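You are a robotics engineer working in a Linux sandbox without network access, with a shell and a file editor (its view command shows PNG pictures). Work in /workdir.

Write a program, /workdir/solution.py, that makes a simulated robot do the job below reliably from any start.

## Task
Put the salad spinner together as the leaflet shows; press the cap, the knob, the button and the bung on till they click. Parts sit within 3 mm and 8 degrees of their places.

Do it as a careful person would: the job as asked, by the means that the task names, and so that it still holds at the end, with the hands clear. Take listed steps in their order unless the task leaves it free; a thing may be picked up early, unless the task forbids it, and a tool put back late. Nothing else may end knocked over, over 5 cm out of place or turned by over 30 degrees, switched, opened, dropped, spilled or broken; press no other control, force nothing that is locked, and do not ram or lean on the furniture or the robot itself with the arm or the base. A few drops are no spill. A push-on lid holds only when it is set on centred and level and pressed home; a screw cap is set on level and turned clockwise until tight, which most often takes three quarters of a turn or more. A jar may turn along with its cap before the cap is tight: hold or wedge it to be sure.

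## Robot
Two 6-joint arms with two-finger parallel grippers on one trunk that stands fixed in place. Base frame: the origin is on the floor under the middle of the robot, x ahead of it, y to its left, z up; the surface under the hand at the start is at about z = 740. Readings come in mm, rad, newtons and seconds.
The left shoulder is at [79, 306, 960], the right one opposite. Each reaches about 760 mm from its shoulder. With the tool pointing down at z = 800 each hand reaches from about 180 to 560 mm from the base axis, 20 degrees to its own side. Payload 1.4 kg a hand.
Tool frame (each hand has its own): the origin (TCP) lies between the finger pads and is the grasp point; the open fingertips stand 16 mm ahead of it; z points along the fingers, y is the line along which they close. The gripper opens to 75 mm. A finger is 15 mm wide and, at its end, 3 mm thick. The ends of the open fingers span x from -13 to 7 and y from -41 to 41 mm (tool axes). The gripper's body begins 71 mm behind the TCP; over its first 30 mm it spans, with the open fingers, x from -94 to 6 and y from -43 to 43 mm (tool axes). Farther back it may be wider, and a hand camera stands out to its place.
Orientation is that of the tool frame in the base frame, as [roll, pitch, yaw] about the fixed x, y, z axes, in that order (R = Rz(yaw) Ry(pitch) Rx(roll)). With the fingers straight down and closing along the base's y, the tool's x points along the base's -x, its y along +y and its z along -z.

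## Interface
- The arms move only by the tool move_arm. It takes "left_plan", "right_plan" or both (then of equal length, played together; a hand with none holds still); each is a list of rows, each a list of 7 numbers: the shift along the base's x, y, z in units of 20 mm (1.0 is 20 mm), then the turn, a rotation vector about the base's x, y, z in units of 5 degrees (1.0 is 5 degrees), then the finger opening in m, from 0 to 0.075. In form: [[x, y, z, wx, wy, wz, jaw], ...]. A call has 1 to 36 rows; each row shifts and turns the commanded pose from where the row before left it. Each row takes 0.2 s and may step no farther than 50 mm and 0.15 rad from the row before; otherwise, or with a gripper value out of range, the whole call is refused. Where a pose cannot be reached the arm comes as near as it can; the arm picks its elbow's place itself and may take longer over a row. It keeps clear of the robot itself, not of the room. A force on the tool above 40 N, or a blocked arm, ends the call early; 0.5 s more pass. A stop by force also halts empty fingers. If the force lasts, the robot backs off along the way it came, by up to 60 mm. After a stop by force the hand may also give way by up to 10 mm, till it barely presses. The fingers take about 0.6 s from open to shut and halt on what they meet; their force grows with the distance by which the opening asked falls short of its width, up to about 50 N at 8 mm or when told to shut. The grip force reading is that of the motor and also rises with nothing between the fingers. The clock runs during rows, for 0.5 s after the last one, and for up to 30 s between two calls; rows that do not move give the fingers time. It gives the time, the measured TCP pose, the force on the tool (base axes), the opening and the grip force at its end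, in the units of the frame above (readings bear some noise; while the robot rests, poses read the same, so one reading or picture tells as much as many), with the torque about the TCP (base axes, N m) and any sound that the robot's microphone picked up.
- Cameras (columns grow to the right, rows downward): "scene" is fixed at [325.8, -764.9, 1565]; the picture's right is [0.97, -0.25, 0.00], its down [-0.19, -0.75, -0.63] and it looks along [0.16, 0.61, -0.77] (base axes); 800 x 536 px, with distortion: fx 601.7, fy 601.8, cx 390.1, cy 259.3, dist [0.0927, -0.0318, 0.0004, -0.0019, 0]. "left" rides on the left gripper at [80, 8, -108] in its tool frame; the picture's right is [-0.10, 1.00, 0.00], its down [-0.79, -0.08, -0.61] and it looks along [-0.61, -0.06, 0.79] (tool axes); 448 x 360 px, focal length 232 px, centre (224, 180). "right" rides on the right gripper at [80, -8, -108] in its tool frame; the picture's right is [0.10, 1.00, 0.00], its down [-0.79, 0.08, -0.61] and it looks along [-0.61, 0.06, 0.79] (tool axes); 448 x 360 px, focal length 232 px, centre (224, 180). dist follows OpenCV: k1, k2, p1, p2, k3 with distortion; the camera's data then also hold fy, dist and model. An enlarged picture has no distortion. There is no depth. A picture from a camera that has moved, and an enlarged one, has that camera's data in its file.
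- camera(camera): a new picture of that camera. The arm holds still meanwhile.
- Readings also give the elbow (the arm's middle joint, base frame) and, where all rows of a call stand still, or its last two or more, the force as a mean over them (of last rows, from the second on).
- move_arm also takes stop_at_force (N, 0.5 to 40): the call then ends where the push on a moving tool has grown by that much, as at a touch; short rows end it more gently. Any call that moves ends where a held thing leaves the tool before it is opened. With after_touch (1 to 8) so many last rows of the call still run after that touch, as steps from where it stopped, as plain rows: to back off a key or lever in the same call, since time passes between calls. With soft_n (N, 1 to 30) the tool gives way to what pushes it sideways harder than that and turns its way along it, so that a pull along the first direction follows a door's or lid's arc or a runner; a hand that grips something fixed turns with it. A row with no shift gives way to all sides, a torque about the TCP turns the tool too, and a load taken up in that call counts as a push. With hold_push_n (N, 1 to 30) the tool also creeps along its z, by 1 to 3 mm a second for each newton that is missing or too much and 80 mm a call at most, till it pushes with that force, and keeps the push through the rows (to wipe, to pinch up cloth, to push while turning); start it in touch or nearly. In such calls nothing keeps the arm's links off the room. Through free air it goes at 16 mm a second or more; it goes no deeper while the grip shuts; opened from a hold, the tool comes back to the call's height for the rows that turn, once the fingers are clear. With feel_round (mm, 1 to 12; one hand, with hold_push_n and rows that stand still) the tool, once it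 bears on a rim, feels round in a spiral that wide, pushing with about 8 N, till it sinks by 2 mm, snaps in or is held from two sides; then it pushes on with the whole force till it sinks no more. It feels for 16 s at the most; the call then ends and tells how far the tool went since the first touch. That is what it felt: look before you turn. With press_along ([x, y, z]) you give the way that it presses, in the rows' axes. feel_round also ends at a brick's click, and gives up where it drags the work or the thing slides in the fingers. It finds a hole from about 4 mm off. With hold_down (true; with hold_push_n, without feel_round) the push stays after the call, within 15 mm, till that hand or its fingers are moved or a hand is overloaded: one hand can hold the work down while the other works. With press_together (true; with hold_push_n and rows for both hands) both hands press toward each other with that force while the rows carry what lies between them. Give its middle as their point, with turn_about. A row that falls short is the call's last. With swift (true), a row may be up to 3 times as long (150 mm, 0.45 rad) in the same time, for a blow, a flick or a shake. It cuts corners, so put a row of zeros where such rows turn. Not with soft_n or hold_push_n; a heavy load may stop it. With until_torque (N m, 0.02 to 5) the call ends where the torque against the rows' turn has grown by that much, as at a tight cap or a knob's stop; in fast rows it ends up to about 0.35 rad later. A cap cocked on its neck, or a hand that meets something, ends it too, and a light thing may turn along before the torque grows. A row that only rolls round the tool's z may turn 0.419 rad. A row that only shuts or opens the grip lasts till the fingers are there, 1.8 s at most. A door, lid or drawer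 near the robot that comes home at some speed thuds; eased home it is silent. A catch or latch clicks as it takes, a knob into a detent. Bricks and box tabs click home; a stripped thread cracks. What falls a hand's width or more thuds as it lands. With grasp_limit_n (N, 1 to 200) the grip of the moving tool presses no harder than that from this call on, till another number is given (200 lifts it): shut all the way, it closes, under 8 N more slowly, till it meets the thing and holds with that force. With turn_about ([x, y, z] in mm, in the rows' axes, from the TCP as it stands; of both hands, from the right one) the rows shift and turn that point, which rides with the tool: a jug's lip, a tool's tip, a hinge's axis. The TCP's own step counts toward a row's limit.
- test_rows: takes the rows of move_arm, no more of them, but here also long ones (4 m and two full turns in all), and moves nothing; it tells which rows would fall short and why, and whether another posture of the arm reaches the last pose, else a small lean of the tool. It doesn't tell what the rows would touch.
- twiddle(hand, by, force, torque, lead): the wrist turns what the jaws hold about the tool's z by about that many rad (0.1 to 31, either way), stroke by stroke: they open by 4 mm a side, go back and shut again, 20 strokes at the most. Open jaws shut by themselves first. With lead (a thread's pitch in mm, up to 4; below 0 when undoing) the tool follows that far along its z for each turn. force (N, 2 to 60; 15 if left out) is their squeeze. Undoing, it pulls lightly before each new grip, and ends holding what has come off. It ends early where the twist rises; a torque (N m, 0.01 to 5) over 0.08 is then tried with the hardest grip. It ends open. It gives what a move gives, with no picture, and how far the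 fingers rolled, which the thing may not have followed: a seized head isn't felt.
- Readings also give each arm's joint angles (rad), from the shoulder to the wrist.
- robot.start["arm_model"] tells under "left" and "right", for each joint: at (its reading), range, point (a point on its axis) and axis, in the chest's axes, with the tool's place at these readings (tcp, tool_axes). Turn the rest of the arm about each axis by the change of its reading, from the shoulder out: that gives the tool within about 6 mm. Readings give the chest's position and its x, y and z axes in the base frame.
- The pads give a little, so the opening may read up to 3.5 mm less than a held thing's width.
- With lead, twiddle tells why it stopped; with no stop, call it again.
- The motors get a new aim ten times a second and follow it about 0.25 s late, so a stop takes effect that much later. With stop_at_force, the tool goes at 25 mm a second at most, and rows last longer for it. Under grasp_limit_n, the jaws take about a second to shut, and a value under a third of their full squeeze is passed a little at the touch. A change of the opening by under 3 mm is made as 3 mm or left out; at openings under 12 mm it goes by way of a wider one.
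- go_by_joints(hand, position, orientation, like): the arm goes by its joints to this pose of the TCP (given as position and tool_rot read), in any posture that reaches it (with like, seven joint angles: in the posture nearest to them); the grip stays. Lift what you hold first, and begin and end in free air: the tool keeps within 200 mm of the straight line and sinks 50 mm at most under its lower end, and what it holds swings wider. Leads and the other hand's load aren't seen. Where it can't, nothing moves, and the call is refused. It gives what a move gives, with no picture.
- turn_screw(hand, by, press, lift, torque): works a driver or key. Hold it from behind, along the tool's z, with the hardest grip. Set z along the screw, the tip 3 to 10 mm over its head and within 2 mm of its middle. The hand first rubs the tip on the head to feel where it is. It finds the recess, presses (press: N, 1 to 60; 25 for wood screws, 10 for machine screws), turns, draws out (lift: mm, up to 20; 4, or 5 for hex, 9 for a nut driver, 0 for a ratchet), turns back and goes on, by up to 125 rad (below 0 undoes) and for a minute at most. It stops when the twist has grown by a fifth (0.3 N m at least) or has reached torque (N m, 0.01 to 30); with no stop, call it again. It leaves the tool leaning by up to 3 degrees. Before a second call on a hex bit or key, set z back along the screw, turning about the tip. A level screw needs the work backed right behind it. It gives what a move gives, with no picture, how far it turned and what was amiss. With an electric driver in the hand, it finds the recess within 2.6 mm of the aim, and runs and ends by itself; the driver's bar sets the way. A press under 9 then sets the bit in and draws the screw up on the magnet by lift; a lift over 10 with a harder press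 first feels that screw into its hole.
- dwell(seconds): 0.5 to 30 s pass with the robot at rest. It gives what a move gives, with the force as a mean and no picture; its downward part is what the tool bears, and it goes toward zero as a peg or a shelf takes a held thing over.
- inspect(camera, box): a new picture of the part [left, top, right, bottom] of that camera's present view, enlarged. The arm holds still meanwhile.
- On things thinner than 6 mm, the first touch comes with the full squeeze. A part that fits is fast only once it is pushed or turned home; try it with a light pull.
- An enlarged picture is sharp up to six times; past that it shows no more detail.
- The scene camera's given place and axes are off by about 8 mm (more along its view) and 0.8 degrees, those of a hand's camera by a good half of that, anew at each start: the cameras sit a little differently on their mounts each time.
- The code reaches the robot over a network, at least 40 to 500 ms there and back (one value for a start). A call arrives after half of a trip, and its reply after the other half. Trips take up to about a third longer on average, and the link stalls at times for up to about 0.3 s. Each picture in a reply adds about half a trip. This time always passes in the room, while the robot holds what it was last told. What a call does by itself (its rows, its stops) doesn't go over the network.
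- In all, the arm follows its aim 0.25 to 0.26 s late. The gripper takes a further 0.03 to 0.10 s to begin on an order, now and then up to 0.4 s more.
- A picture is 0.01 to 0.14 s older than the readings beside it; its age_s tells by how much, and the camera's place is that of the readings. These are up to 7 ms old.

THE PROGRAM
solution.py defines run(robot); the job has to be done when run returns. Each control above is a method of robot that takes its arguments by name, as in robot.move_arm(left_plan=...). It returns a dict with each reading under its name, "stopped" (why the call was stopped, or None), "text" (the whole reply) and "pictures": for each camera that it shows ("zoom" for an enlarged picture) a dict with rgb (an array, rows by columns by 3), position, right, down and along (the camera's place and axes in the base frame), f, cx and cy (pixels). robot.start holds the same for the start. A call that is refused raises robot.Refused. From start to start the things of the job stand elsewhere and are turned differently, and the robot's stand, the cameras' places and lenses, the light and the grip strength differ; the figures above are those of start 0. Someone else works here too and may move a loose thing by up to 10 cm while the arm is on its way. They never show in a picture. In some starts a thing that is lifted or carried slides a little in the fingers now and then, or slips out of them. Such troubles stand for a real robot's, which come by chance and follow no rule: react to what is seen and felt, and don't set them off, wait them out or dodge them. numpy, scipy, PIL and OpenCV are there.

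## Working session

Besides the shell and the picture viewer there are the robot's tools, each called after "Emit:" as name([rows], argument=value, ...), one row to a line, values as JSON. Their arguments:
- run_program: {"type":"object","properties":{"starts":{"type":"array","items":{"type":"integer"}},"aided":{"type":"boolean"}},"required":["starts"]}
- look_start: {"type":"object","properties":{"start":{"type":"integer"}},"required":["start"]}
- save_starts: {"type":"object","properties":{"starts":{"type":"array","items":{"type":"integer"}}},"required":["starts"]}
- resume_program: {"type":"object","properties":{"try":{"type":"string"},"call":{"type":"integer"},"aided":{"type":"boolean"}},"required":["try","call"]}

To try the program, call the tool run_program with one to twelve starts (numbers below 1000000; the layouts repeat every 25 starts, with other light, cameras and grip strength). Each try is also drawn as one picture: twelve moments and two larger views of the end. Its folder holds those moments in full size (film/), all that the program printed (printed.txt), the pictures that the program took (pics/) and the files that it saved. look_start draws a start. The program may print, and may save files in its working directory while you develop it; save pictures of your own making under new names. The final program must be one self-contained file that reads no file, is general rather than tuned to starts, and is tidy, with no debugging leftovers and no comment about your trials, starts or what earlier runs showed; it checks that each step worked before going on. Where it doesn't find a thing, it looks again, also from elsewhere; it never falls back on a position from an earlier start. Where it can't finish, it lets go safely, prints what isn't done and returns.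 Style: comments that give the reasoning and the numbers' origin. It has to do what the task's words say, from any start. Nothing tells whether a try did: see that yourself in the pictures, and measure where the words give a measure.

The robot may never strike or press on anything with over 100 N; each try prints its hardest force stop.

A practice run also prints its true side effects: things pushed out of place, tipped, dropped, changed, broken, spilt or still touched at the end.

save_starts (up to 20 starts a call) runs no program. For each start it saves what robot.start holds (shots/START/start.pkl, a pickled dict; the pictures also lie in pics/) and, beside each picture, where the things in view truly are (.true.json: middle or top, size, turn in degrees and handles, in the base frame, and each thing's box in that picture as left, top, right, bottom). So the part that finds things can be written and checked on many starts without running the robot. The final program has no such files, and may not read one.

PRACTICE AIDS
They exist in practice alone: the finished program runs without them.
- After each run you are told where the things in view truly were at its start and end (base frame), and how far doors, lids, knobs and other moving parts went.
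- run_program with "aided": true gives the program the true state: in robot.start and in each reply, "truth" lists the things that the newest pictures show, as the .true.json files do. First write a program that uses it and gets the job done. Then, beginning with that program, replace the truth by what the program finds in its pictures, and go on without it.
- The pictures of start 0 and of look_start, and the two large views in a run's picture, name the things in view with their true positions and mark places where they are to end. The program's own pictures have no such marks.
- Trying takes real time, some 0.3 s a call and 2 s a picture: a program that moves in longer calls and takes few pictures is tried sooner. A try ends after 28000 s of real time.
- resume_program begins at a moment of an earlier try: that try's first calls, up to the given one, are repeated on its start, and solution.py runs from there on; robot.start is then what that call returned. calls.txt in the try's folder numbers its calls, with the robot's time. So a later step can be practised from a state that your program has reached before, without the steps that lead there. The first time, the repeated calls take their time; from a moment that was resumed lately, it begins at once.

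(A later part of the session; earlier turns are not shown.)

```bash
cd /workdir && cat src/80_handling.py
```

```text
# ======================================================================================
# Taking parts and fitting them
# ======================================================================================


LID_ASKEW = 1.5 * DEG  # a level lid is measured within half of this


class Seat:
    """Where a part goes: at `offset` on the pin, shaft or socket of `guide`.

    It first meets that guide `entry` mm above its seat and is clear of all at `rise`. It may
    be let go at any of `drops` above the seat, and slides down the rest of the way. If it has
    to be threaded onto something else on its way down, `upper` is its seat on that."""

    def __init__(self, part, guide, offset, entry, rise=None, drops=(0,), clicks=False, upper=None):
        self.part, self.guide, self.offset, self.upper = part, guide, pose(offset), upper
        self.entry, self.rise, self.drops, self.clicks = entry, rise or entry + 12, drops, clicks
        self.pressed = self.done = False

    @property
    def pose(self):
        return self.guide.pose @ self.offset

    def misfit(self):
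        """How far the part is aside of the seat's axis and above the seat, and its slant."""
        M = inverse(self.pose) @ self.part.pose
        return norm(M[:2, 3]), M[2, 3], tilt_of(M)

    @property
    def taken(self):
        """Whether the part sits here, well within the 3 mm and 8 degrees that the task allows."""
        aside, height, slant = self.misfit()
        return self.part.parent is self.guide and aside < 2.4 and abs(height) < 2 and slant < 5 * DEG

    def doubt(self):
        """The standard deviation of the part's place across the axis."""
        belief = self.part.belief
        J = belief.between(self.guide, self.part)[1]
        return np.sqrt(np.linalg.eigvalsh((J @ belief.cov @ J.T)[:2, :2]).max())


def leaflet(bench):
    """The seats in the leaflet's order. The heights are those at which the parts come to rest."""
    bowl, basket, plate, lid, sun, wheel, collar, knob, cap, plunger, button, bung = map(bench.part, (
        "bowl", "basket", "plate", "lid", "sun", "wheel", "collar", "knob", "cap", "plunger", "button", "bung"))
    planets = [part for part in bench.parts if part.kind == "planet"]
    return [
        Seat(basket, bowl, (0, 0, 12), 18, 103, (0, 4, 8)),
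        Seat(plate, bowl, (0, 0, 85), 5, 30),  # the bowl shows where the basket is
        Seat(lid, bowl, (0, 0, 92.5), 7.5, 70, upper=Seat(lid, plate, (0, 0, 7.5), 58.5)),
        Seat(sun, plate, (0, 0, 18.5), 55.5, drops=(2, 15, 30)),
        *[Seat(planet, lid, (*at, 11), 16, drops=(1, 4, 8)) for planet, at in zip(planets, PLANET_PINS)],
        Seat(wheel, plate, (0, 0, 18.5), 55.5, drops=(1, 4)),
        Seat(collar, plate, (0, 0, 55.5), 18.5, drops=(2, 6)),
        Seat(cap, plate, (0, 0, 65), 9, clicks=True),
        Seat(knob, wheel, (CRANK_X, 0, 25), 16, clicks=True),
        Seat(plunger, lid, (BRAKE_X, 0, 11), 14, drops=(2, 5)),
        Seat(button, lid, (BRAKE_X, 0, 17), 8, clicks=True),
        Seat(bung, lid, (BUNG_X, 0, 13), 6, clicks=True),
    ]


def take(bench, part, carry):
    """Picks the part up with the carry's grip, looking again as the hand comes nearer."""
    arm, grip = carry.arm, carry.grip
    bench.park(bench.other(arm))
    # Opened only a little, fingertips that come too deep land on a gear or flange, not beside it.
    goal, gaps, obstacles = part.pose @ carry.take, (LEAST_GAP, 6.5, 9), bench.obstacles()
    arm.jaw = grip.width + 2 * min(gaps[:2] if part.kind in ("planet", "bung") else gaps, key=lambda gap: (
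        obstacles.crowding(goal, grip.width + 2 * gap, (0, 15)) - 0.2 * gap))
    over = max(put(part.pose, part.shape.cloud)[:, 2].max() + 30 - goal[2, 3], 25)
    over = min(np.linspace(over, 25, 4), key=lambda height: obstacles.crowding(goal, arm.jaw, [height]) - 0.05 * height)
    bench.travel(arm, arm.truly(lifted(arm, goal, over)))
    bench.take_bearings(bench.shoot(arm.camera), [part])
    if not bench.look_at([arm.camera, bench.scene], [part], part.middle, part.shape.size + 14):
        part.lose()
        raise Trouble(f"the {part.name} is not where it was")
    goal = part.pose @ carry.take
    room = bench.obstacles([part]).gaps(goal, hand_pieces(round(arm.jaw))) - LEAST_ROOM
    if not np.isfinite(strain(arm, goal)) or room.min() < -2:
        raise Trouble(f"the {part.name} lies otherwise than it seemed, and needs another grip")
    free = bench.glide(arm, raised(goal, 11))
    if free and not bench.look_at([arm.camera], [part], part.middle, part.shape.size + 8):
        part.lose()
        raise Trouble(f"the {part.name} is not between the fingers")
    goal = part.pose @ carry.take
    if not (free and bench.glide(arm, raised(goal, 4), 6) and bench.glide(arm, goal, 4, within=1.0, tries=8)):
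        bench.lift(arm, over)
        part.loosen()
        raise Trouble(f"the hand has met something on its way to the {part.name}")
    DEV.note("at grasp, off", step_to(part.pose @ carry.take, arm.pose) / spread(1, 1))  # dev
    # The fingers centre the part between them; along them it stays where it was seen.
    held = inverse(carry.take)
    centre = put(inverse(arm.pose) @ part.pose @ carry.take, PAD) - PAD
    held[[0, 2], 3] += centre[[0, 2]]
    bench.set_jaw(arm, 0)
    if abs(arm.width - grip.width + 1) > 3 or arm.width < 0.8:  # the pads give by a mm or so
        bench.set_jaw(arm, max(grip.width, arm.width) + 2 * LEAST_GAP)
        bench.lift(arm, over)
        part.loosen()
        raise Trouble(f"the fingers did not get the {part.name}")
    part.reset(held, spread((1.2, 0.4, 1.2), (1.5, 3, 1.5)), arm)
    arm.load = part
    bench.lift(arm, carry.source.rise - 3, 8)
    check_load(bench, arm)
    DEV.note("in hand", step_to(part.local, inverse(carry.take)) / spread(1, 1))  # dev
    if (put(part.local @ carry.take, PAD) - PAD)[2] > 5:
        raise Trouble(f"the {part.name} has slid to the fingertips")


def check_load(bench, arm):
    """Measures how the part sits in the fingers; on the way it may have slid."""
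    part = arm.load
    part.loosen(0.7)
    view = bench.shoot(arm.camera, part.middle, part.shape.size + 14)
    if not bench.measure(view, part):
        part.loosen(2.5)
        if not bench.measure(view, part) + len(bench.look_at([bench.scene], [part], part.middle, part.shape.size + 25)):
            raise Trouble(f"the {part.name} is not to be seen in the fingers")


def put_by(bench, arm, goal):
    """Sets the held part down on the table or a board, in this pose."""
    part = arm.load
    with contextlib.suppress(Trouble):
        bench.park(bench.other(arm))
    bench.travel(arm, arm.truly(lifted(arm, goal @ inverse(part.local), 22)))
    bench.take_bearings(bench.shoot(arm.camera), [part])
    with contextlib.suppress(Trouble):  # it has to be set down in any case
        check_load(bench, arm)
    tool = goal @ inverse(part.local)
    # If the part has slid up, the fingertips would reach the table before it does.
    tool = raised(tool, max(0, 1 - bench.obstacles(bench.parts).gaps(tool, hand_pieces(round(arm.width)))[1, :4].min()))
    if bench.glide(arm, raised(tool, 5), 6):
        bench.glide(arm, raised(tool, -1), 3, within=1.5, tries=2)  # the joints give, so a mm too far is a soft touch
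    arm.load = None
    part.attach(None)
    bench.set_jaw(arm, arm.width + 2 * LEAST_GAP + 1)
    part.doubt(spread(2, 3))
    bench.lift(arm, 30)
    if bench.look_at([arm.camera], [part], part.middle, part.shape.size + 15):
        settle(bench, part)
    else:
        part.lose()


def sweep(bench, arm, start, shift):
    """Lowers the shut fingers to the start and pushes sideways: slowly, so that nothing rolls
    off, and in three legs, so that they keep their height."""
    if bench.glide(arm, raised(start, 6)) and bench.glide(arm, start, 4, within=1.2, tries=4):
        all(bench.glide(arm, pose(share * shift) @ start, 5) for share in (1 / 3, 2 / 3, 1))
        bench.glide(arm, pose(3 * UP - 4 * unit(shift)) @ arm.pose, 5)
    bench.lift(arm, 35)
    bench.set_jaw(arm, 60)


def shove(bench, part):
    """Shoves a small part that no grip gets at to a handier place."""
    arm, start, shift = plan_shove(bench.arms, part, bench.obstacles([part]))
    bench.park(bench.other(arm))
    arm.jaw, before = 0, part.middle
    bench.travel(arm, arm.truly(lifted(arm, start, 30)))
    bench.take_bearings(bench.shoot(arm.camera))
    if not bench.look_at([arm.camera, bench.scene], [part], part.middle, part.shape.size + 14):
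        part.lose()
        raise Trouble(f"the {part.name} is not where it was")
    start = pose(part.middle - before) @ start
    part.local = pose(0.7 * shift) @ part.local
    part.lose()
    sweep(bench, arm, start, shift)


def level_lid(bench, seat):
    """A knock may leave the lid's skirt riding on the bowl's rim, which tilts it by 3 degrees.
    Pushed from its low side, it drops back."""
    lid = seat.part
    for _ in range(4):
        if tilt_of(lid.pose) > LID_ASKEW:
            review(bench)
        if tilt_of(lid.pose) < LID_ASKEW:
            return
        print("The lid is askew.")
        low, obstacles = unit(lid.pose[:3, 2] * (1, 1, 0)), bench.obstacles()
        options = []
        for arm in bench.arms:
            tools = pushing_tools(arm, lid.pose[:3, 3] + (lid.shape.radius + 14) * low)
            costs = strain(arm, tools)
            options += [(costs[i] + obstacles.crowding(tools[i], 0, (0, 15, 30)), arm, tools[i])
                        for i in np.argsort(costs)[:200]]
        cost, arm, start = min(options, key=lambda option: option[0])
        if not np.isfinite(cost):
            break
        touch = np.argmax([obstacles.gaps(pose(-far * low) @ start, hand_pieces(0)).min() < 1 for far in range(30)])
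        bench.park(bench.other(arm))
        arm.jaw = 0
        bench.travel(arm, arm.truly(lifted(arm, start, 30)))
        bench.take_bearings(bench.shoot(arm.camera))
        sweep(bench, arm, start, -low * (touch + seat.misfit()[0] + 4))
        lid.reset(seat.offset @ about(2, yaw_of(lid.local)), spread(2, (1.5, 1.5, 3)), seat.guide)
        seat.guide.loosen(2)
        review(bench)
    if tilt_of(lid.pose) > LID_ASKEW:
        raise Trouble("the lid does not sit level on the bowl")


def centre_shaft(bench):
    """Once the lid is on, the plate's shaft stands in the middle of its hole, with 0.7 mm of play."""
    plate = bench.part("plate")
    plate.doubt(spread((1.5, 1.5, 0), 0))
    M, J = bench.belief.between(bench.part("lid"), plate)
    J = (lever(M[:3, :3] @ (17 * UP)) @ J)[:2]
    bench.belief.learn(J, np.eye(2) / 0.35 ** 2, -put(M, 17 * UP)[:2] / 0.35 ** 2)


class Fitting:
    """One go at setting the held part on its seat."""

    def __init__(self, bench, seat, carry):
        self.bench, self.seat, self.carry, self.arm, self.part = bench, seat, carry, carry.arm, seat.part
        self.cameras, self.clicks = [self.arm.camera, bench.scene], bench.clicks

    @property
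    def height(self):
        return self.seat.misfit()[1]

    @property
    def clicked(self):
        return self.bench.clicks > self.clicks

    def tool(self, height):
        """The tool's pose with the part at this height, turned about its axis as was planned."""
        return raised(self.seat.pose @ self.carry.leave @ inverse(self.carry.take) @ inverse(self.part.local), height)

    def look(self):
        """Measures the part and its guide from all cameras at hand; gives what was seen."""
        seat, lid = self.seat, self.bench.part("lid")
        things = list(dict.fromkeys(([lid] if lid.parent else []) + [seat.guide, self.part]))
        mouth = (self.part.middle + put(seat.pose, UP * seat.entry)) / 2 if self.arm.load else self.part.middle
        seen = self.bench.look_at(self.cameras, things, mouth, self.part.shape.size + 18)
        DEV.at("seen", seat)  # dev
        return seen

    def call_helper(self):
        """Brings the other hand's camera round, to look across this one's line of sight. From
        30 degrees above, both rims and walls show."""
        helper, part = self.bench.other(self.arm), self.part
        sight, points = unit(part.middle - self.arm.camera.pose[:3, 3]), part.shape.cloud[::7] * 1.05
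        points = put(part.pose, np.r_[points, points[points[:, 2] < 5] - 4 * UP])  # its foot matters most
        if helper.camera not in self.cameras and self.bench.bring_camera(helper, points, 30 * DEG, part, [sight]):
            self.cameras.append(helper.camera)

    def steer(self, height, pace=4):
        """Moves the part towards this height on its seat's axis. Gives the step asked of the
        tool, less what it went: the joints' springs hold that much more than before."""
        part, T, before = self.part.pose, self.seat.pose, self.arm.read
        turn = np.cross(part[:3, 2], T[:3, 2])
        if norm(turn) < 1.0 * DEG:  # the wrist's friction would swallow so small a turn
            turn[:] = 0
        step = lever(self.arm.pose[:3, 3] - part[:3, 3]) @ np.r_[put(T, UP * height) - part[:3, 3], turn]
        self.bench.nudge(self.arm, step, pace)
        DEV.at(f"steer {height:.1f}", self.seat)  # dev
        return step - step_to(self.arm.read, before)

    def push(self, goal, force, stride):
        """Goes down the axis in strides until the part is at the goal height, clicks or pushes
        back with this force. Gives the stored step, whose reverse takes the push off."""
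        stored = np.zeros(6)
        for _ in range(30):
            # The springs take about a mm for each newton, which tells a push even where friction hides it.
            if self.height < goal or self.arm.force[2] > force or stored[2] < -force - 5 or self.clicked:
                break
            stored += self.steer(max(self.height - stride, goal - 0.7))
        return stored

    def slide_in(self):
        """Lowers the part just past the mouth of its guide. Should it land on the rim, it bears
        with only 3 N or so, and can still be slid to the middle. Gives the stored step."""
        stored, idle = np.zeros(6), np.clip(self.arm.force[2], 0, 2.5)
        for _ in range(11):
            over = self.height - self.seat.entry
            if over < -1.5 or self.clicked:
                break
            push = max(self.arm.force[2] - idle, -stored[2] - 5)
            stored += self.steer(self.height - np.clip((3.5 - push) / 2, 1 if over > 2 and push < 6 else -1.5, 2))
        return stored

    def back_off(self, stored):
        """Takes back the stored step, as far as the springs can have held it, and rises clear."""
        self.bench.nudge(self.arm, UP * 4 - np.clip(stored[:3], (-4, -4, -14), (4, 4, 0)))

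    def ease(self):
        """Takes the push off."""
        for _ in range(4):
            if self.arm.force[2] > 3.5:
                self.bench.nudge(self.arm, UP * np.clip(self.arm.force[2] / 2.5, 1.5, 6))

    def jostled(self):
        """Looks again after a touch, which may have moved the part in the fingers, or the work."""
        self.part.loosen(0.5)
        self.seat.guide.loosen(0.4)
        self.look()

    def let_go_height(self):
        """The least height at which the hand is clear of the work, as the part now sits in it."""
        obstacles, width = self.bench.obstacles([self.part]), self.carry.grip.width
        for height in np.arange(self.seat.drops[0], self.seat.drops[-1] + 2.5):
            tool = self.tool(height)
            if np.isfinite(strain(self.arm, tool)) and all(
                    obstacles.gaps(tool, hand_pieces(round(opening))).min() > (0.5 if height < self.seat.drops[-1] else -0.5)
                    for opening in (width, width + 2 * LEAST_GAP - 1)):
                return max(height, self.carry.drop)
        raise Trouble(f"the {self.part.name} has to be gripped anew")

    def approach(self):
        """Brings the part over its seat, stopping above all else to see that nothing has moved."""
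        bench, seat, arm, part = self.bench, self.seat, self.arm, self.part
        top = bench.obstacles([part]).points[:, 2].max()
        high = max(seat.rise, top + 10 - seat.pose[2, 3])
        bench.travel(arm, arm.truly(lifted(arm, self.tool(0), high)))
        if not check_work(bench, self.cameras):
            self.call_helper()  # a large part hides the bowl from above
            if not check_work(bench, self.cameras[2:]):
                raise Trouble("the bowl is not to be seen")
        if seat.guide.kind == "plate":
            centre_shaft(bench)
        check_load(bench, arm)
        self.let_go_height()
        if norm(step_to(self.tool(high), arm.pose)[:2]) > 20:
            bench.travel(arm, arm.truly(lifted(arm, self.tool(0), high)))
        self.steer(self.height)
        self.look()

    def enter(self):
        """Feeds the part onto its guide."""
        seat, bench = self.seat, self.bench
        inside = max(seat.entry - 5, 1.5)
        for attempt in range(5):
            stored = self.push(seat.entry + 5, 7, 20 if self.part.shape.large else 12)
            if self.height > seat.entry + 7:  # it has met something on the way down
                self.back_off(stored)
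                self.jostled()
                self.steer(self.height)
                continue
            self.look()
            if attempt or seat.doubt() > 0.4:
                self.call_helper()
                self.look()
            self.steer(seat.entry + 2.5)
            if len(self.look() & {self.part, seat.guide}) < 2 and seat.doubt() > 1.2:
                raise Trouble(f"the {self.part.name} or its place is not to be seen")
            for _ in range(3):
                if seat.misfit()[0] > 0.8:
                    self.steer(seat.entry + 2)
            stored = self.slide_in()
            stored += self.push(inside, 7, 2)
            if (self.height > inside or seat.misfit()[0] > 1.5) and not self.clicked:
                self.jostled()
                if seat.clicks and seat.misfit()[0] < 0.7:  # a tight fit resists from the first
                    stored += self.push(inside, 14, 2)
                    if not self.clicked:
                        self.jostled()
                if self.height > seat.entry - 2 and attempt % 2 and not self.clicked:
                    self.ease()
                    bench.drive(self.arm, [self.arm.read], hold_push_n=5, feel_round=3, press_along=[0, 0, -1])
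                    stored[:] = 0
                    self.jostled()
            if self.clicked or self.height < seat.entry - 2.5 and seat.misfit()[0] < 2:
                return
            DEV.note("ENTRY FAILED")  # dev
            self.back_off(stored)
        raise Trouble(f"the {self.part.name} does not go onto its place")

    def lower(self):
        """Takes the part down its guide, to where it is to be let go."""
        goal = self.let_go_height() + 1
        for attempt in range(3):
            if attempt:  # it has caught on something
                DEV.note("CAUGHT")  # dev
                self.steer(min(self.height + 6, self.seat.entry + 2))
                self.steer(self.height)
            self.push(goal, 7, 7)
            if self.height < goal and self.arm.force[2] < 4.5:
                return
            self.ease()
            self.jostled()
            if self.height < goal + 1:
                return
        if self.height > self.seat.entry - 5:
            raise Trouble(f"the {self.part.name} does not go down to its place")

    def press_home(self):
        """The clicks come at about 10 N; 25 N leaves room under the 40 N at which the arm backs off."""
        for _ in range(2):
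            self.push(-7, 25, 2.5)
            firm = self.arm.force[2] > 20
            self.ease()
            if not self.clicked:
                self.jostled()
            # A click that comes between two calls goes unheard; then the part's height has to tell.
            if self.clicked or firm and self.height < 0.8:
                self.seat.pressed = True
                return

    def press_on_top(self):
        """Presses a part that stands on its place, but has not clicked, with the shut fingertips."""
        bench, arm, part = self.bench, self.arm, self.part
        bench.lift(arm, 15)
        bench.set_jaw(arm, 0)
        corners = put(arm.pose, hand_pieces(0)[0].corners)
        tip = corners[corners[:, 2] < corners[:, 2].min() + 2].mean(0)
        goal = pose(put(part.pose, UP * part.shape.height) - tip) @ arm.pose
        bench.glide(arm, raised(goal, 8))
        bench.glide(arm, raised(goal, 1), 4, within=1.0, tries=3)
        part.attach(arm)  # it goes down with the fingers
        try:
            self.press_home()
        finally:
            part.attach(self.seat.guide)
        bench.lift(arm, 25)
        bench.set_jaw(arm, 40)

    def check(self, drop):
        """Sees where the part has come to rest, having been let go so far above its seat."""
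        seat, part = self.seat, self.part
        spin = about(2, yaw_of(inverse(seat.pose) @ part.pose))
        seat.guide.loosen(0.4)
        part.known = True
        # It sits on its seat, or has stuck on the way down, or hangs askew.
        for height, aside, up, slant in (0, 0.4, 1.5, 0.7), (drop / 2, 1.5, 3 + drop / 3, 4), (drop, 3, 4, 15):
            part.reset(raised(seat.offset, height) @ spin, spread((aside, aside, up), (slant, slant, 3)), seat.guide)
            seen = part in self.look()
            if seen and seat.taken or seat.pressed:  # what has clicked is home, even if it is hidden
                play = part.local[:3, 3] * (1, 1, 0) * part.shape.large  # the small parts have next to none
                part.reset(pose(play) @ seat.offset @ about(2, yaw_of(part.local)), spread(0.35, (0.5, 0.5, 1)), seat.guide)
                return
            self.call_helper()
        if not seen:
            part.lose()
        raise Trouble(f"the {part.name} has not come to rest in its place")

    def run(self):
        bench, seat, arm, carry = self.bench, self.seat, self.arm, self.carry
        try:
            self.approach()
            for self.seat in filter(None, (seat.upper, seat)):
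                self.enter()
            checkpoint(bench, "on_" + self.part.kind)  # dev
            if seat.clicks:
                self.press_home()
            else:
                self.lower()
        except Trouble:
            self.seat = seat
            if not self.clicked:  # a pull on a part that has clicked would lift the lid
                if arm.load and self.height < seat.rise and seat.misfit()[0] < 15:
                    self.steer(seat.rise)
                if arm.load or seat.misfit()[0] > 6:
                    raise
        seat.pressed |= seat.clicks and self.clicked
        # It has been let go on its guide, or has slipped out right over it.
        drop, arm.load = max(self.height, 0), None
        self.part.attach(seat.guide)
        bench.set_jaw(arm, carry.grip.width + 2 * LEAST_GAP - 1)
        with contextlib.suppress(Trouble):
            bench.lift(arm, max(seat.rise - drop + 5, 15))
        if seat.clicks and not seat.pressed and self.part in self.look() and seat.misfit()[0] < 2.5:
            with contextlib.suppress(Trouble):
                self.press_on_top()
        self.check(drop)
        seat.done = seat.pressed or not seat.clicks
```

```bash
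cd /workdir && cat src/60_bench.py
```

```text
# ======================================================================================
# Moving and looking
# ======================================================================================


def rows_through(arm, poses):
    return [[*map(float, step_to(b, a) / spread(20, 5)), arm.jaw / 1000] for a, b in itertools.pairwise(poses)]


def shortfall(reply):
    """By how many mm a row falls short at the worst; a turn counts as at the hand's length."""
    found = re.findall(r"short by ([\d.]+) mm and ([\d.]+) rad", reply["text"])
    return max([float(mm) + 100 * float(rad) for mm, rad in found], default=0.0)


class Bench:
    """The robot and all that is known of its workplace."""

    def __init__(self, robot):
        self.robot, self.belief = robot, Belief()
        self.arms = [Arm(self.belief, side, robot.start) for side in ARM_BASE]
        # The scene camera's stated place is off by about 8 mm and 0.8 degrees.
        self.scene = Camera(self.belief, "scene", robot.start["pictures"]["scene"], spread(10, 1))
        self.boards = [Thing(self.belief, "board") for _ in range(2)]
        self.parts = [Thing(self.belief, kind) for kind in SHAPES for _ in range(3 if kind == "planet" else 1)]
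        self.clicks = self.upsets = 0  # how many have been heard, and how often a thing was not where it should be

    def part(self, kind):
        return next(part for part in self.parts if part.kind == kind)

    def other(self, arm):
        return self.arms[1 - self.arms.index(arm)]

    def nearest_arms(self, point):
        return sorted(self.arms, key=lambda arm: norm(point - ARM_BASE[arm.side]))

    def landmarks(self):
        """The large parts, but for the basket once it is in: its rim would be taken for the plate's."""
        return [part for part in self.parts
                if part.known and part.shape.large and not (part.kind == "basket" and part.parent)]

    def ask(self, control, **arguments):
        reply = getattr(self.robot, control)(**arguments)
        DEV.asked(self, control, arguments, reply)  # dev
        self.clicks += bool(re.search("heard:.*(snap|click)", reply["text"]))
        for arm in self.arms:
            if arm.side + "_position" in reply:
                arm.take_reading(reply)
            elif arguments.get("camera") == arm.side:  # a picture's place tells how far the arm has crept
                picture, = reply["pictures"].values()
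                arm.take_pose(stated_pose(picture) @ inverse(arm.camera.mount))
        return reply

    def obstacles(self, without=(), arms=()):
        clouds = [put(part.pose, part.shape.cloud) for part in self.parts if part.known and part not in without]
        return Obstacles(clouds + [body_points(arm) for arm in arms],
                         [inverse(board.pose) for board in self.boards if board.known])

    def ground(self, points):
        """The height at which something let go at each point would land: on the table, a board or a large part."""
        heights = self.obstacles(self.parts).floor(points)
        for part in self.parts:
            if part.known and part.shape.large:
                top = part.pose[2, 3] + part.shape.top(points - part.pose[:3, 3])
                heights = np.maximum(heights, np.where(top < points[:, 2], top, 0))
        return heights

    def in_area(self, points):
        """Which points lie where the things are. The table's front edge runs just before the boards."""
        if not self.boards[0].known:
            return np.ones(points.shape[:-1], bool)
        corners = np.vstack([put(board.pose, np.array(BOARD.lines)[:, 0]) for board in self.boards])
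        return np.all((points > corners.min(0) - (25, 150, np.inf)) & (points < corners.max(0) + (90, 150, np.inf)), -1)

    # ---------------------------------------------------------------------- moving

    def drive(self, arm, poses, pace=30, rest=0, **options):
        """Takes the tool from its present reading through these, by up to pace mm a row, and
        then stands still for rest rows. Gives the last reply."""
        poses = [arm.read, *arm.aims(poses)]
        steps = np.array([step_to(b, a) for a, b in itertools.pairwise(poses)])
        marks = np.r_[0, np.cumsum(np.maximum(norm(steps[:, :3]) / pace, norm(steps[:, 3:]) / 0.13) + 1e-6)]
        count = int(np.ceil(marks[-1]))
        times = np.linspace(0, marks[-1], count + 1)[1:]
        if count > 3:  # the first and the last row go at a third of the pace
            times = np.interp(np.arange(1, count + 3), [0, 1, count + 1, count + 2],
                              [0, 1 / 3, marks[-1] - 1 / 3, marks[-1]])
        legs = np.minimum(np.searchsorted(marks, times), len(steps)) - 1
        poses = [arm.read] + [nudged(poses[i], steps[i] * (t - marks[i]) / (marks[i + 1] - marks[i]))
                              for i, t in zip(legs, times)]
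        rows = rows_through(arm, poses + poses[-1:] * rest)
        for first in range(0, len(rows), 36):
            reply = self.ask("move_arm", **{arm.side + "_plan": rows[first:first + 36]}, **options)
            if arm.load and (arm.width < 0.8 or "left the tool" in reply["text"]):
                part, arm.load = arm.load, None
                part.lose()
                raise Trouble(f"the {part.name} slipped out of the fingers")
            if reply["stopped"] and not options or shortfall(reply) > 6:
                raise Trouble(f"the {arm.side} arm was stopped: {reply['stopped'] or 'out of reach'}")
        return reply

    def nudge(self, arm, step, pace=4):
        """A short step; one row of rest lets the arm settle before it is read."""
        self.drive(arm, [nudged(arm.read, np.pad(step, (0, 6 - len(step))))], pace, rest=1)
        arm.review_lag()

    def travel(self, arm, goal, without=()):
        """Goes to a true tool pose, over whatever is in the way."""
        path = path_to(arm, goal, self.obstacles([arm.load, *without], [self.other(arm)]))
        poses = [tool_at(arm.side, q) for q in path]
        trial = rows_through(arm, [arm.read] + poses[::-(len(poses) // 12 + 1)][::-1])
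        if shortfall(self.ask("test_rows", **{arm.side + "_plan": trial})) > 6:
            raise Trouble(f"the {arm.side} arm cannot go that way")
        self.drive(arm, poses, 28 if arm.load else 42, rest=1)

    def bring_camera(self, arm, points, dip, thing=None, besides=()):
        """Takes an empty hand to where its camera sees these points (of that thing) well.
        Gives the view from there, or None if it cannot get to any such place."""
        arm.jaw, obstacles = 75, self.obstacles()
        # The other hand needs room to go down with its part, and up again.
        obstacles.points = np.vstack([obstacles.points, *(body_points(self.other(arm)) + UP * z for z in (-45, 0, 45))])
        for goal in viewpoints(arm, points, obstacles, self.cover(arm.camera, thing), dip, besides):
            with contextlib.suppress(Trouble):
                self.travel(arm, goal)
                if self.other(arm).load:
                    self.leave_room(arm)
                view = self.shoot(arm.camera)
                self.take_bearings(view, [thing])
                return view
        return None

    def leave_room(self, arm):
        """Backs off for as long as the robot would halt the other hand, near its present axis, for this arm's sake."""
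        other = self.other(arm)
        away = unit(arm.pose[:3, 3] - other.pose[:3, 3])
        poses = [other.read] + [pose(12 * away + UP * z) @ other.read for z in (30, 0, -30, -60)]
        for _ in range(4):
            if "other arm" not in self.ask("test_rows", **{other.side + "_plan": rows_through(other, poses)})["text"]:
                break
            DEV.note("LEAVING ROOM")  # dev
            self.travel(arm, pose(25 * away) @ arm.pose)

    def glide(self, arm, goal, pace=12, within=0.0, tries=1):
        """Goes straight to a true tool pose nearby. Each step ends a mm or two off at random, so
        it is repeated until the height is `within` so much, and the rest within a little more.
        It gives way to whatever it meets, and tells whether it has got to within 4 mm all the same."""
        for _ in range(tries):
            step = step_to(goal, arm.pose)
            if np.all(np.abs(step) < within * spread((1.5, 1.5, 1), 1.5)):
                break
            self.nudge(arm, step, pace)
            if arm.force[2] > 7 or norm(arm.force) > 11:  # in free air, friction shows as less
                short = norm(step_to(goal, arm.pose)[:3])
                self.nudge(arm, 0.4 * arm.force)
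                DEV.note("MET SOMETHING", short)  # dev
                return short < 4
        return True

    def lift(self, arm, height, pace=10):
        self.drive(arm, [tool_at(arm.side, lifted(arm, arm.pose, h)) for h in (height / 2, height)], pace)

    def set_jaw(self, arm, opening):
        arm.jaw = float(np.clip(opening, 0, 75))
        with contextlib.suppress(Trouble):  # the fingers move even where the arm strains to hold its pose
            self.drive(arm, [arm.read], rest=1)

    def park(self, arm, other_first=True):
        """Swings the arm out to its side, where it hides nothing and is in nobody's way."""
        way = np.sign(ARM_BASE[arm.side][1]) * 85 * DEG
        goal = pose(ARM_BASE[arm.side]) @ about(2, way) @ pose((260, 0, 45)) @ leaning(0, 10 * DEG)
        try:
            if norm(step_to(goal, arm.pose)[:3]) > 50:
                self.travel(arm, goal)
        except Trouble:
            if not other_first or self.other(arm).load:
                raise
            self.park(self.other(arm), False)
            self.park(arm, False)

    # ---------------------------------------------------------------------- looking

    def shoot(self, camera, point=None, radius=None):
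        """A picture; given a point, an enlarged one that holds this many mm around it."""
        if point is not None:
            x, y, z = put(inverse(camera.pose), point)
            k1, k2 = camera.distortion[:2]
            ray = np.array([x, y]) / max(z, 20)
            middle = camera.centre + camera.f * ray * (1 + k1 * ray @ ray + k2 * (ray @ ray) ** 2)
            # Enlarged pictures gain nothing past six times.
            share = max(2 * radius * camera.f / max(z, 20) * np.sqrt(1 + ray @ ray) / camera.extent[1], 1 / 6)
            if share < 0.85:
                half = camera.extent * share / 2
                middle = np.clip(middle, half, camera.extent - half)
                window = [int(round(v)) for v in (*(middle - half), *(middle + half))]
                return View(camera, self.ask("inspect", camera=camera.name, box=window)["pictures"]["zoom"])
        return View(camera, self.ask("camera", camera=camera.name)["pictures"][camera.name])

    def cover(self, camera, thing=None):
        """Gives hidden(eye, points): which points the hands and the other parts hide from an eye."""
        covers = [(part.pose, part.shape, {}) for part in self.parts if part.known and part is not thing]
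        for arm in self.arms:
            own = camera is arm.camera
            covers += [(arm.pose, piece, {"margin": 1 if own else 2})
                       for piece in hand_pieces(round(arm.width))[:5 if own else None]]
            if not own:
                covers += [(T, ARM_LINK, {"margin": 5}) for T in links_at(arm.side, arm.q)[1:3]]
        covers = [(inverse(T), put(T, shape.middle), shape, more) for T, shape, more in covers]

        def hidden(eye, points):
            hit, rays, far = np.zeros(len(points), bool), unit(points - eye), norm(points - eye)
            for back, middle, shape, more in covers:
                along = np.clip(rays @ (middle - eye), 0, far)
                near = ~hit & (norm(eye + rays * along[:, None] - middle) < shape.size + 5)
                if near.any():
                    hit[near] = shape.blocks(put(back, points[near]), put(back, eye), **more)
            return hit
        return hidden

    def fit(self, view, thing, thorough=False):
        M, J = self.belief.between(view.camera, thing)
        eye, hidden = view.camera.pose, self.cover(view.camera, thing)
        fit = Fit(view, thing.shape, M, J @ self.belief.cov @ J.T,
                  lambda points: hidden(eye[:3, 3], put(eye, points)), thorough=thorough)
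        fit.J = J
        return fit

    def measure(self, view, thing, firm=False):
        """Learns from where the thing is in this view; tells whether it was seen there."""
        fit, before = self.fit(view, thing), self.belief.cov.copy()
        # Perhaps it has been nudged, alone or with all else: that is believed if it explains the picture better.
        for alone in (True, False)[not thing.parent:]:
            if firm or fit.count < 20 or fit.match > 0.7 and fit.surprise < 10:
                break
            kept, self.belief.cov = self.belief.cov, before.copy()
            thing.loosen(alone=alone)
            if view.camera.parent and not alone:
                view.camera.parent.loosen()
            again = self.fit(view, thing, thorough=not alone)
            gain = again.match - fit.match + 0.004 * (fit.surprise - again.surprise)
            if again.good and again.count >= 20 and gain > 0.07:
                again.loose = f"LOOSE{'' if alone else 'ALL'}(m{fit.match:.2f} s{fit.surprise:.0f})"  # dev
                fit = again
                self.upsets += 1
            else:
                self.belief.cov = kept
        DEV.fitted(self, view, thing, fit)  # dev
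        if fit.good:
            self.belief.learn(fit.J, fit.info, fit.pull)
        return fit.good

    def look_at(self, cameras, things, point, radius):
        """Measures these things in an enlarged picture from each camera; gives those that were seen."""
        upsets, views = self.upsets, [self.shoot(camera, point, radius) for camera in cameras]
        pairs = list(itertools.product(views, things))
        seen = {thing for view, thing in pairs if self.measure(view, thing)}
        if self.upsets > upsets and len(pairs) > 1:  # what was learnt before the upset has been doubted with it
            seen |= {thing for view, thing in pairs if self.measure(view, thing, firm=True)}
        return seen

    def take_bearings(self, view, without=()):
        """Measures the large parts in a view, which fixes where its camera truly is."""
        large = [part for part in self.landmarks()
                 if part not in without and view.shows(put(inverse(view.camera.pose), part.middle), -40)]
        large.sort(key=lambda part: -unit(put(inverse(view.camera.pose), part.middle))[2])
        return sum(self.measure(view, part) for part in large)

    def check_fingers(self, arm):
        """Measures where the camera sits on the hand, by the open fingers in its picture.
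        Gives the number of pictures in which that worked."""
        good = 0
        for view in self.shoot(arm.camera), self.shoot(arm.camera, put(arm.pose, (-12, 0, 0)), 48):
            M, J = self.belief.between(arm.camera, arm)
            fit = Fit(view, finger_edges(arm.width), M, J @ self.belief.cov @ J.T, nothing_hidden, thorough=True)
            DEV.fitted(self, view, None, fit)  # dev
            if fit.good and fit.match > 0.66:  # more than one finger alone could give
                self.belief.learn(J, fit.info, fit.pull)
                good += 1
        return good
```

```bash
cd /workdir && cat src/30_belief.py && grep -n "CRANK_PIN\|SPINS" src/*.py && ls runs/032_start132/ck/ && cat tmp/r.py dev/build.py
```

```text
# ======================================================================================
# What is believed of the cameras, arms and things: one Kalman filter over them all
# ======================================================================================


def spread(shift, turn):
    """Standard deviations of a pose, from mm and degrees (each one figure or three)."""
    return np.r_[np.broadcast_to(shift, 3), np.broadcast_to(turn, 3) * DEG]


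class Belief:
    """The joint covariance of the errors of all members."""

    def __init__(self):
        self.cov, self.members = np.zeros((0, 0)), []

    def join(self, member, sigma):
        start = len(self.cov)
        self.cov = np.pad(self.cov, (0, len(sigma)))
        self.members.append(member)
        slot = slice(start, len(self.cov))
        self.cov[slot, slot] = np.diag(np.square(sigma))
        return slot

    def fade(self, slot, keep, sigma):
        """Keeps a share of what is known of these errors, and adds fresh ones."""
        self.cov[slot] *= np.reshape(keep, (-1, 1))
        self.cov[:, slot] *= keep
        self.cov[slot, slot] += np.diag(np.square(sigma))

    def learn(self, J, info, pull):
        """Takes in a measurement of J @ errors, as its information and information @ value."""
        gain = self.cov @ J.T @ inverse(np.eye(len(J)) + info @ J @ self.cov @ J.T)
        self.cov -= gain @ info @ J @ self.cov
        self.cov = (self.cov + self.cov.T) / 2
        for member in self.members:
            member.correct((gain @ pull)[member.slot])

    def between(self, origin, frame):
        """The frame's pose in origin's, and how that depends on the errors."""
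        (A, JA), (B, JB) = origin.frame(), frame.frame()
        return inverse(A) @ B, both(A[:3, :3].T) @ (JB - lever(B[:3, 3] - A[:3, 3]) @ JA)


class Frame:
    """An uncertain pose, relative to a parent or to the room."""

    def __init__(self, belief, local, sigma, parent=None):
        self.belief, self.local, self.parent = belief, local, parent
        self.slot = belief.join(self, sigma)

    @property
    def pose(self):
        return self.parent.pose @ self.local if self.parent else self.local

    def frame(self):
        """The pose in the room, and its small motion for each error in the belief."""
        P, J = self.parent.frame() if self.parent else (np.eye(4), np.zeros((6, len(self.belief.cov))))
        J = lever(P[:3, :3] @ self.local[:3, 3]) @ J
        J[:, self.slot] += both(P[:3, :3])
        return P @ self.local, J

    def correct(self, step):
        self.local = nudged(self.local, step)

    def attach(self, parent):
        """Lets it ride on another parent from where it is."""
        self.local, J = self.belief.between(parent, self) if parent else self.frame()
        self.parent = parent
        self.belief.cov[self.slot] = J @ self.belief.cov
        self.belief.cov[:, self.slot] = self.belief.cov @ J.T

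    def doubt(self, sigma):
        """It may have moved by so much, in its parent's axes."""
        self.belief.fade(self.slot, 1.0, sigma)

    def reset(self, local, sigma, parent=None):
        self.local, self.parent = local, parent
        self.belief.fade(self.slot, 0.0, sigma)


class Thing(Frame):
    def __init__(self, belief, kind, name=None):
        super().__init__(belief, np.eye(4), np.zeros(6))
        self.kind, self.name, self.shape = kind, name or kind, SHAPES.get(kind, BOARD)
        self.known = False  # whether its pose means anything

    @property
    def middle(self):
        return put(self.pose, self.shape.middle)

    def rides_on(self, frame):
        return self is frame or isinstance(self.parent, Thing) and self.parent.rides_on(frame)

    def lose(self):
        """It is no longer where it was thought to be; that place is kept as a hint."""
        self.attach(None)
        self.known = False

    def loosen(self, share=1.0, alone=False):
        """Allows that it has been nudged, alone or with what it rides on."""
        if isinstance(self.parent, Arm):  # the pads hold it along y, but let it slide and swivel
            self.doubt(share * spread((2, 0.3, 2), (1.5, 6, 1.5)))
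        elif self.parent:  # on its guide it has a few tenths of play, and spins
            self.doubt(share * spread(0.5, (0.7, 0.7, 7)))
        else:
            self.doubt(share * spread((2.5, 2.5, 0.3), (0.3, 0.3, 4)))
        if self.parent and not alone:
            self.parent.loosen(share)


def stated_pose(picture):
    axes = np.c_[picture["right"], picture["down"], picture["along"]]
    return pose(picture["position"], Rotation.from_matrix(axes).as_matrix())


class Camera(Frame):
    def __init__(self, belief, name, picture, sigma, arm=None):
        self.mount = inverse(arm.read) @ stated_pose(picture) if arm else stated_pose(picture)
        super().__init__(belief, self.mount, sigma, arm)
        self.name, self.f, self.centre = name, picture["f"], np.array([picture["cx"], picture["cy"]])
        self.extent = np.array(picture["rgb"].shape[1::-1])
        self.distortion = np.array(picture.get("dist", np.zeros(5)), float)


class Arm:
    """An arm's readings, and the model of where its tool truly is.

    The truth differs from the readings by an offset in each joint, a sag that grows with
    the joint's lever arm, gear play, a shift of the arm's base, a shift of the fingers on
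    the flange, and a small rest that changes as the arm travels. The sizes below are those
    that the hand cameras show when they look at the same things from many postures."""

    OFFSET, SAG, PLAY, BASE, FLANGE, REST = (slice(0, 6), slice(6, 12), slice(12, 18),
                                             slice(18, 21), slice(21, 24), slice(24, 30))
    BACKLASH = np.array([0.08, 0, 0, 0, 0.12, 0.07]) * DEG
    PLAY_SIGMA = np.array([0.04, 0.02, 0.02, 0.04, 0.06, 0.05]) * DEG
    REST_SIGMA = spread(0.7, 0.13)
    # Friction keeps each joint so far behind its aim, as the readings after small steps show. The
    # first three joints also slip by as much at random, so only half of their lag is made up for.
    LAG, MADE_UP = np.array([1.2, 4.8, 3.3, 11, 8.6, 12]) / 1000, np.array([0.6, 0.6, 0.6, 1, 1, 1])

    def __init__(self, belief, side, start):
        self.belief, self.side, self.errors = belief, side, np.zeros(30)
        self.slot = belief.join(self, np.r_[
            np.array([0.4, 1, 1.7, 2.5, 1.2, 1.7]) * DEG, np.array([0, 0.6, 1.2, 0.8, 0.8, 0]) * DEG,
            self.PLAY_SIGMA, [9, 6, 6], [1, 0.7, 1], self.REST_SIGMA])
        self.read, self.load, self.lash, self.lag, self.aim = None, None, np.zeros(6), np.zeros(6), np.zeros(6)
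        self.take_reading(start)
        self.jaw = 75.0  # the opening asked for
        # The hand cameras sit some 4 mm and 0.4 degrees off their stated mounts.
        self.camera = Camera(belief, side, start["pictures"][side], spread(4.5, 0.4), self)

    def take_reading(self, reply):
        self.width, self.force = reply[self.side + "_width"], np.array(reply[self.side + "_contact_force"])
        self.take_pose(pose(reply[self.side + "_position"],
                            Rotation.from_euler("xyz", reply[self.side + "_tool_rot"]).as_matrix()))

    def take_pose(self, read):
        q = joints_for(self.side, read)
        if self.read is not None:
            self.lash = np.clip(self.lash - (q - self.q), -self.BACKLASH, self.BACKLASH)
            step = step_to(read, self.read)
            self.forget(self.PLAY, np.maximum(np.abs(q - self.q) - 0.001, 0) / 0.006, self.PLAY_SIGMA)
            self.forget(self.REST, np.full(6, norm(step[:3]) / 200 + norm(step[3:]) / 0.8), self.REST_SIGMA)
        self.read, self.q = read, q
        self.correct(0)

    def aims(self, poses):
        """The poses to ask for, so that the tool reads these: before a joint turns back, its aim
        has to cross the lag to the other side."""
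        aims, last, q, extra, before = [], self.read, self.q, np.zeros(6), self.lag
        for T in poses:
            turn = joints_for(self.side, T) - q
            slack = np.where(np.abs(turn) > 0.001, np.sign(turn) * self.LAG - self.lag, 0) * self.MADE_UP
            self.lag, extra = np.clip(self.lag + slack + turn, -self.LAG, self.LAG), extra + slack
            aims += [nudged(end, joint_effects(self.side, at) @ extra) for end, at in ((last, q), (T, q + turn))]
            last, q = T, q + turn
        self.aim = q + before + extra
        return aims

    def review_lag(self):
        """After a short step, where the joints have got to tells as much of their lag as the forecast."""
        self.lag = np.clip((self.lag + self.aim - self.q) / 2, -self.LAG, self.LAG)

    def forget(self, part, travel, sigma):
        keep = np.exp(-travel)
        self.errors[part] *= keep
        start = self.slot.start
        self.belief.fade(slice(start + part.start, start + part.stop), keep, sigma * np.sqrt(1 - keep ** 2))

    def loosen(self, share=1.0):
        """Allows that the tool is farther off than the model has it, as under a push."""
        self.belief.fade(slice(self.slot.start + self.REST.start, self.slot.stop), 1.0, 3 * share * self.REST_SIGMA)

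    def correct(self, step):
        self.errors += step
        self.effects = joint_effects(self.side, self.q)
        # Lever arms of the hand's weight, which acts near the wrist, in units of its reach.
        weight = lever(self.read[:3, :3] @ [-30, 0, -120]) @ self.effects
        self.levers = weight[2] / [1, 400, 400, 120, 60, 1]
        e = self.errors
        self.bias = e[self.OFFSET] + e[self.SAG] * self.levers + e[self.PLAY] + self.lash
        self.pose = nudged(self.truly(self.q), e[self.REST])

    def truly(self, q):
        """The tool's true pose when the joints read q."""
        return pose(self.errors[self.BASE]) @ tool_at(self.side, q + self.bias) @ pose(self.errors[self.FLANGE])

    def joints(self, T, least_bend=0.0):
        """The joints' readings at a true tool pose, or at a stack of them."""
        T = pose(-self.errors[self.BASE]) @ T @ pose(-self.errors[self.FLANGE])
        return joints_for(self.side, T, least_bend) - self.bias

    def frame(self):
        J = np.zeros((6, len(self.belief.cov)))
        J[:, self.slot] = np.c_[self.effects, self.effects * self.levers, self.effects, np.eye(6, 3),
                                both(self.pose[:3, :3])[:, :3], np.eye(6)]
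        return self.pose, J
src/20_shapes.py:160:CRANK_PIN = Turned(pin(0, 0, 4, 0, 16))
src/50_planning.py:7:SPINS = about(2, np.arange(0, 360, 10) * DEG)
src/50_planning.py:78:        self.kind, self.holds, self.width, self.cost = kind, SPINS @ hold, width, cost
src/50_planning.py:86:                              for gap, least in ((widest, 0.4), (2, 0))) for hold in holds], len(SPINS))
src/50_planning.py:162:        costs, drops = np.full(len(SPINS), np.inf), np.zeros(len(SPINS))
src/50_planning.py:185:        turns = yaw_of(target.pose) + (np.arange(len(SPINS)) - np.arange(len(SPINS))[:, None]) * 10 * DEG
src/50_planning.py:211:    ring = (foot + 4) * SPINS[::3, :3, 0]
src/50_planning.py:264:    levels = np.array([obstacles.floor(places + (size + 6) * way) for way in SPINS[::4, :3, 0]])
src/50_planning.py:336:        shifts = [0 * UP, *(far * way for far in (15, 30, 55) for way in SPINS[::4, :3, 0])]
src/70_finding.py:62:                paint(covered, (u[:, None] + 2.5 * view.f / points[:, 2:, None] * SPINS[::6, :2, 0]).reshape(-1, 2))
src/70_finding.py:108:    return sorted(T @ SPINS, key=contrast)[:-4:-1]
src/70_finding.py:138:            lying = np.vstack([SPINS @ about(1, tilt) for tilt in resting_tilts(kind)[1:-1]])
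src/70_finding.py:221:    foot = (foot[::3, None] + 3 * SPINS[::9, :3, 0]).reshape(-1, 3)
src/75_searching.py:155:    shape, covers = knob.shape if knob.parent is wheel else CRANK_PIN, [
0056_room.pkl
0078_basket.pkl
0113_on_basket.pkl
0119_plate.pkl
0173_on_plate.pkl
0178_lid.pkl
0243_on_lid.pkl
0249_sun.pkl
0291_on_sun.pkl
0303_planet.pkl
0338_on_planet.pkl
0343_planet.pkl
0381_on_planet.pkl
0386_planet.pkl
0422_on_planet.pkl
0428_wheel.pkl
0465_on_wheel.pkl
0477_collar.pkl
0517_on_collar.pkl
0524_cap.pkl
0573_on_cap.pkl
0584_knob.pkl
0629_on_knob.pkl
0671_plunger.pkl
0721_on_plunger.pkl
0727_button.pkl
0784_on_button.pkl
0791_bung.pkl
0839_on_bung.pkl
0846_end.pkl
RESUME='028_start106/ck/0959_bung.pkl'
"""python3 dev/build.py [extra.py]  -> solution.py (development build);  --final strips dev lines"""
import sys,glob,re
final='--final' in sys.argv; extra=[a for a in sys.argv[1:] if a.endswith('.py')]
src=''.join(open(f).read()+'\n' for f in sorted(glob.glob('/workdir/src/*.py')))
src=re.sub(r'\n{4,}','\n\n\n',src).rstrip()+'\n'
if final: src=''.join(l for l in src.splitlines(True) if not l.rstrip().endswith('# dev'))
else: src=src.replace('bench = Bench(robot)','bench = dev_bench(robot)'); src+='\n\n'+open('/workdir/dev/devtools.py').read()+''.join('\n'+open(f).read() for f in extra)
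out='/workdir/tmp/lib.py' if '--lib' in sys.argv else '/workdir/solution.py'
open(out,'w').write(src); compile(src,out,'exec'); print(out,src.count('\n'),'lines')
```

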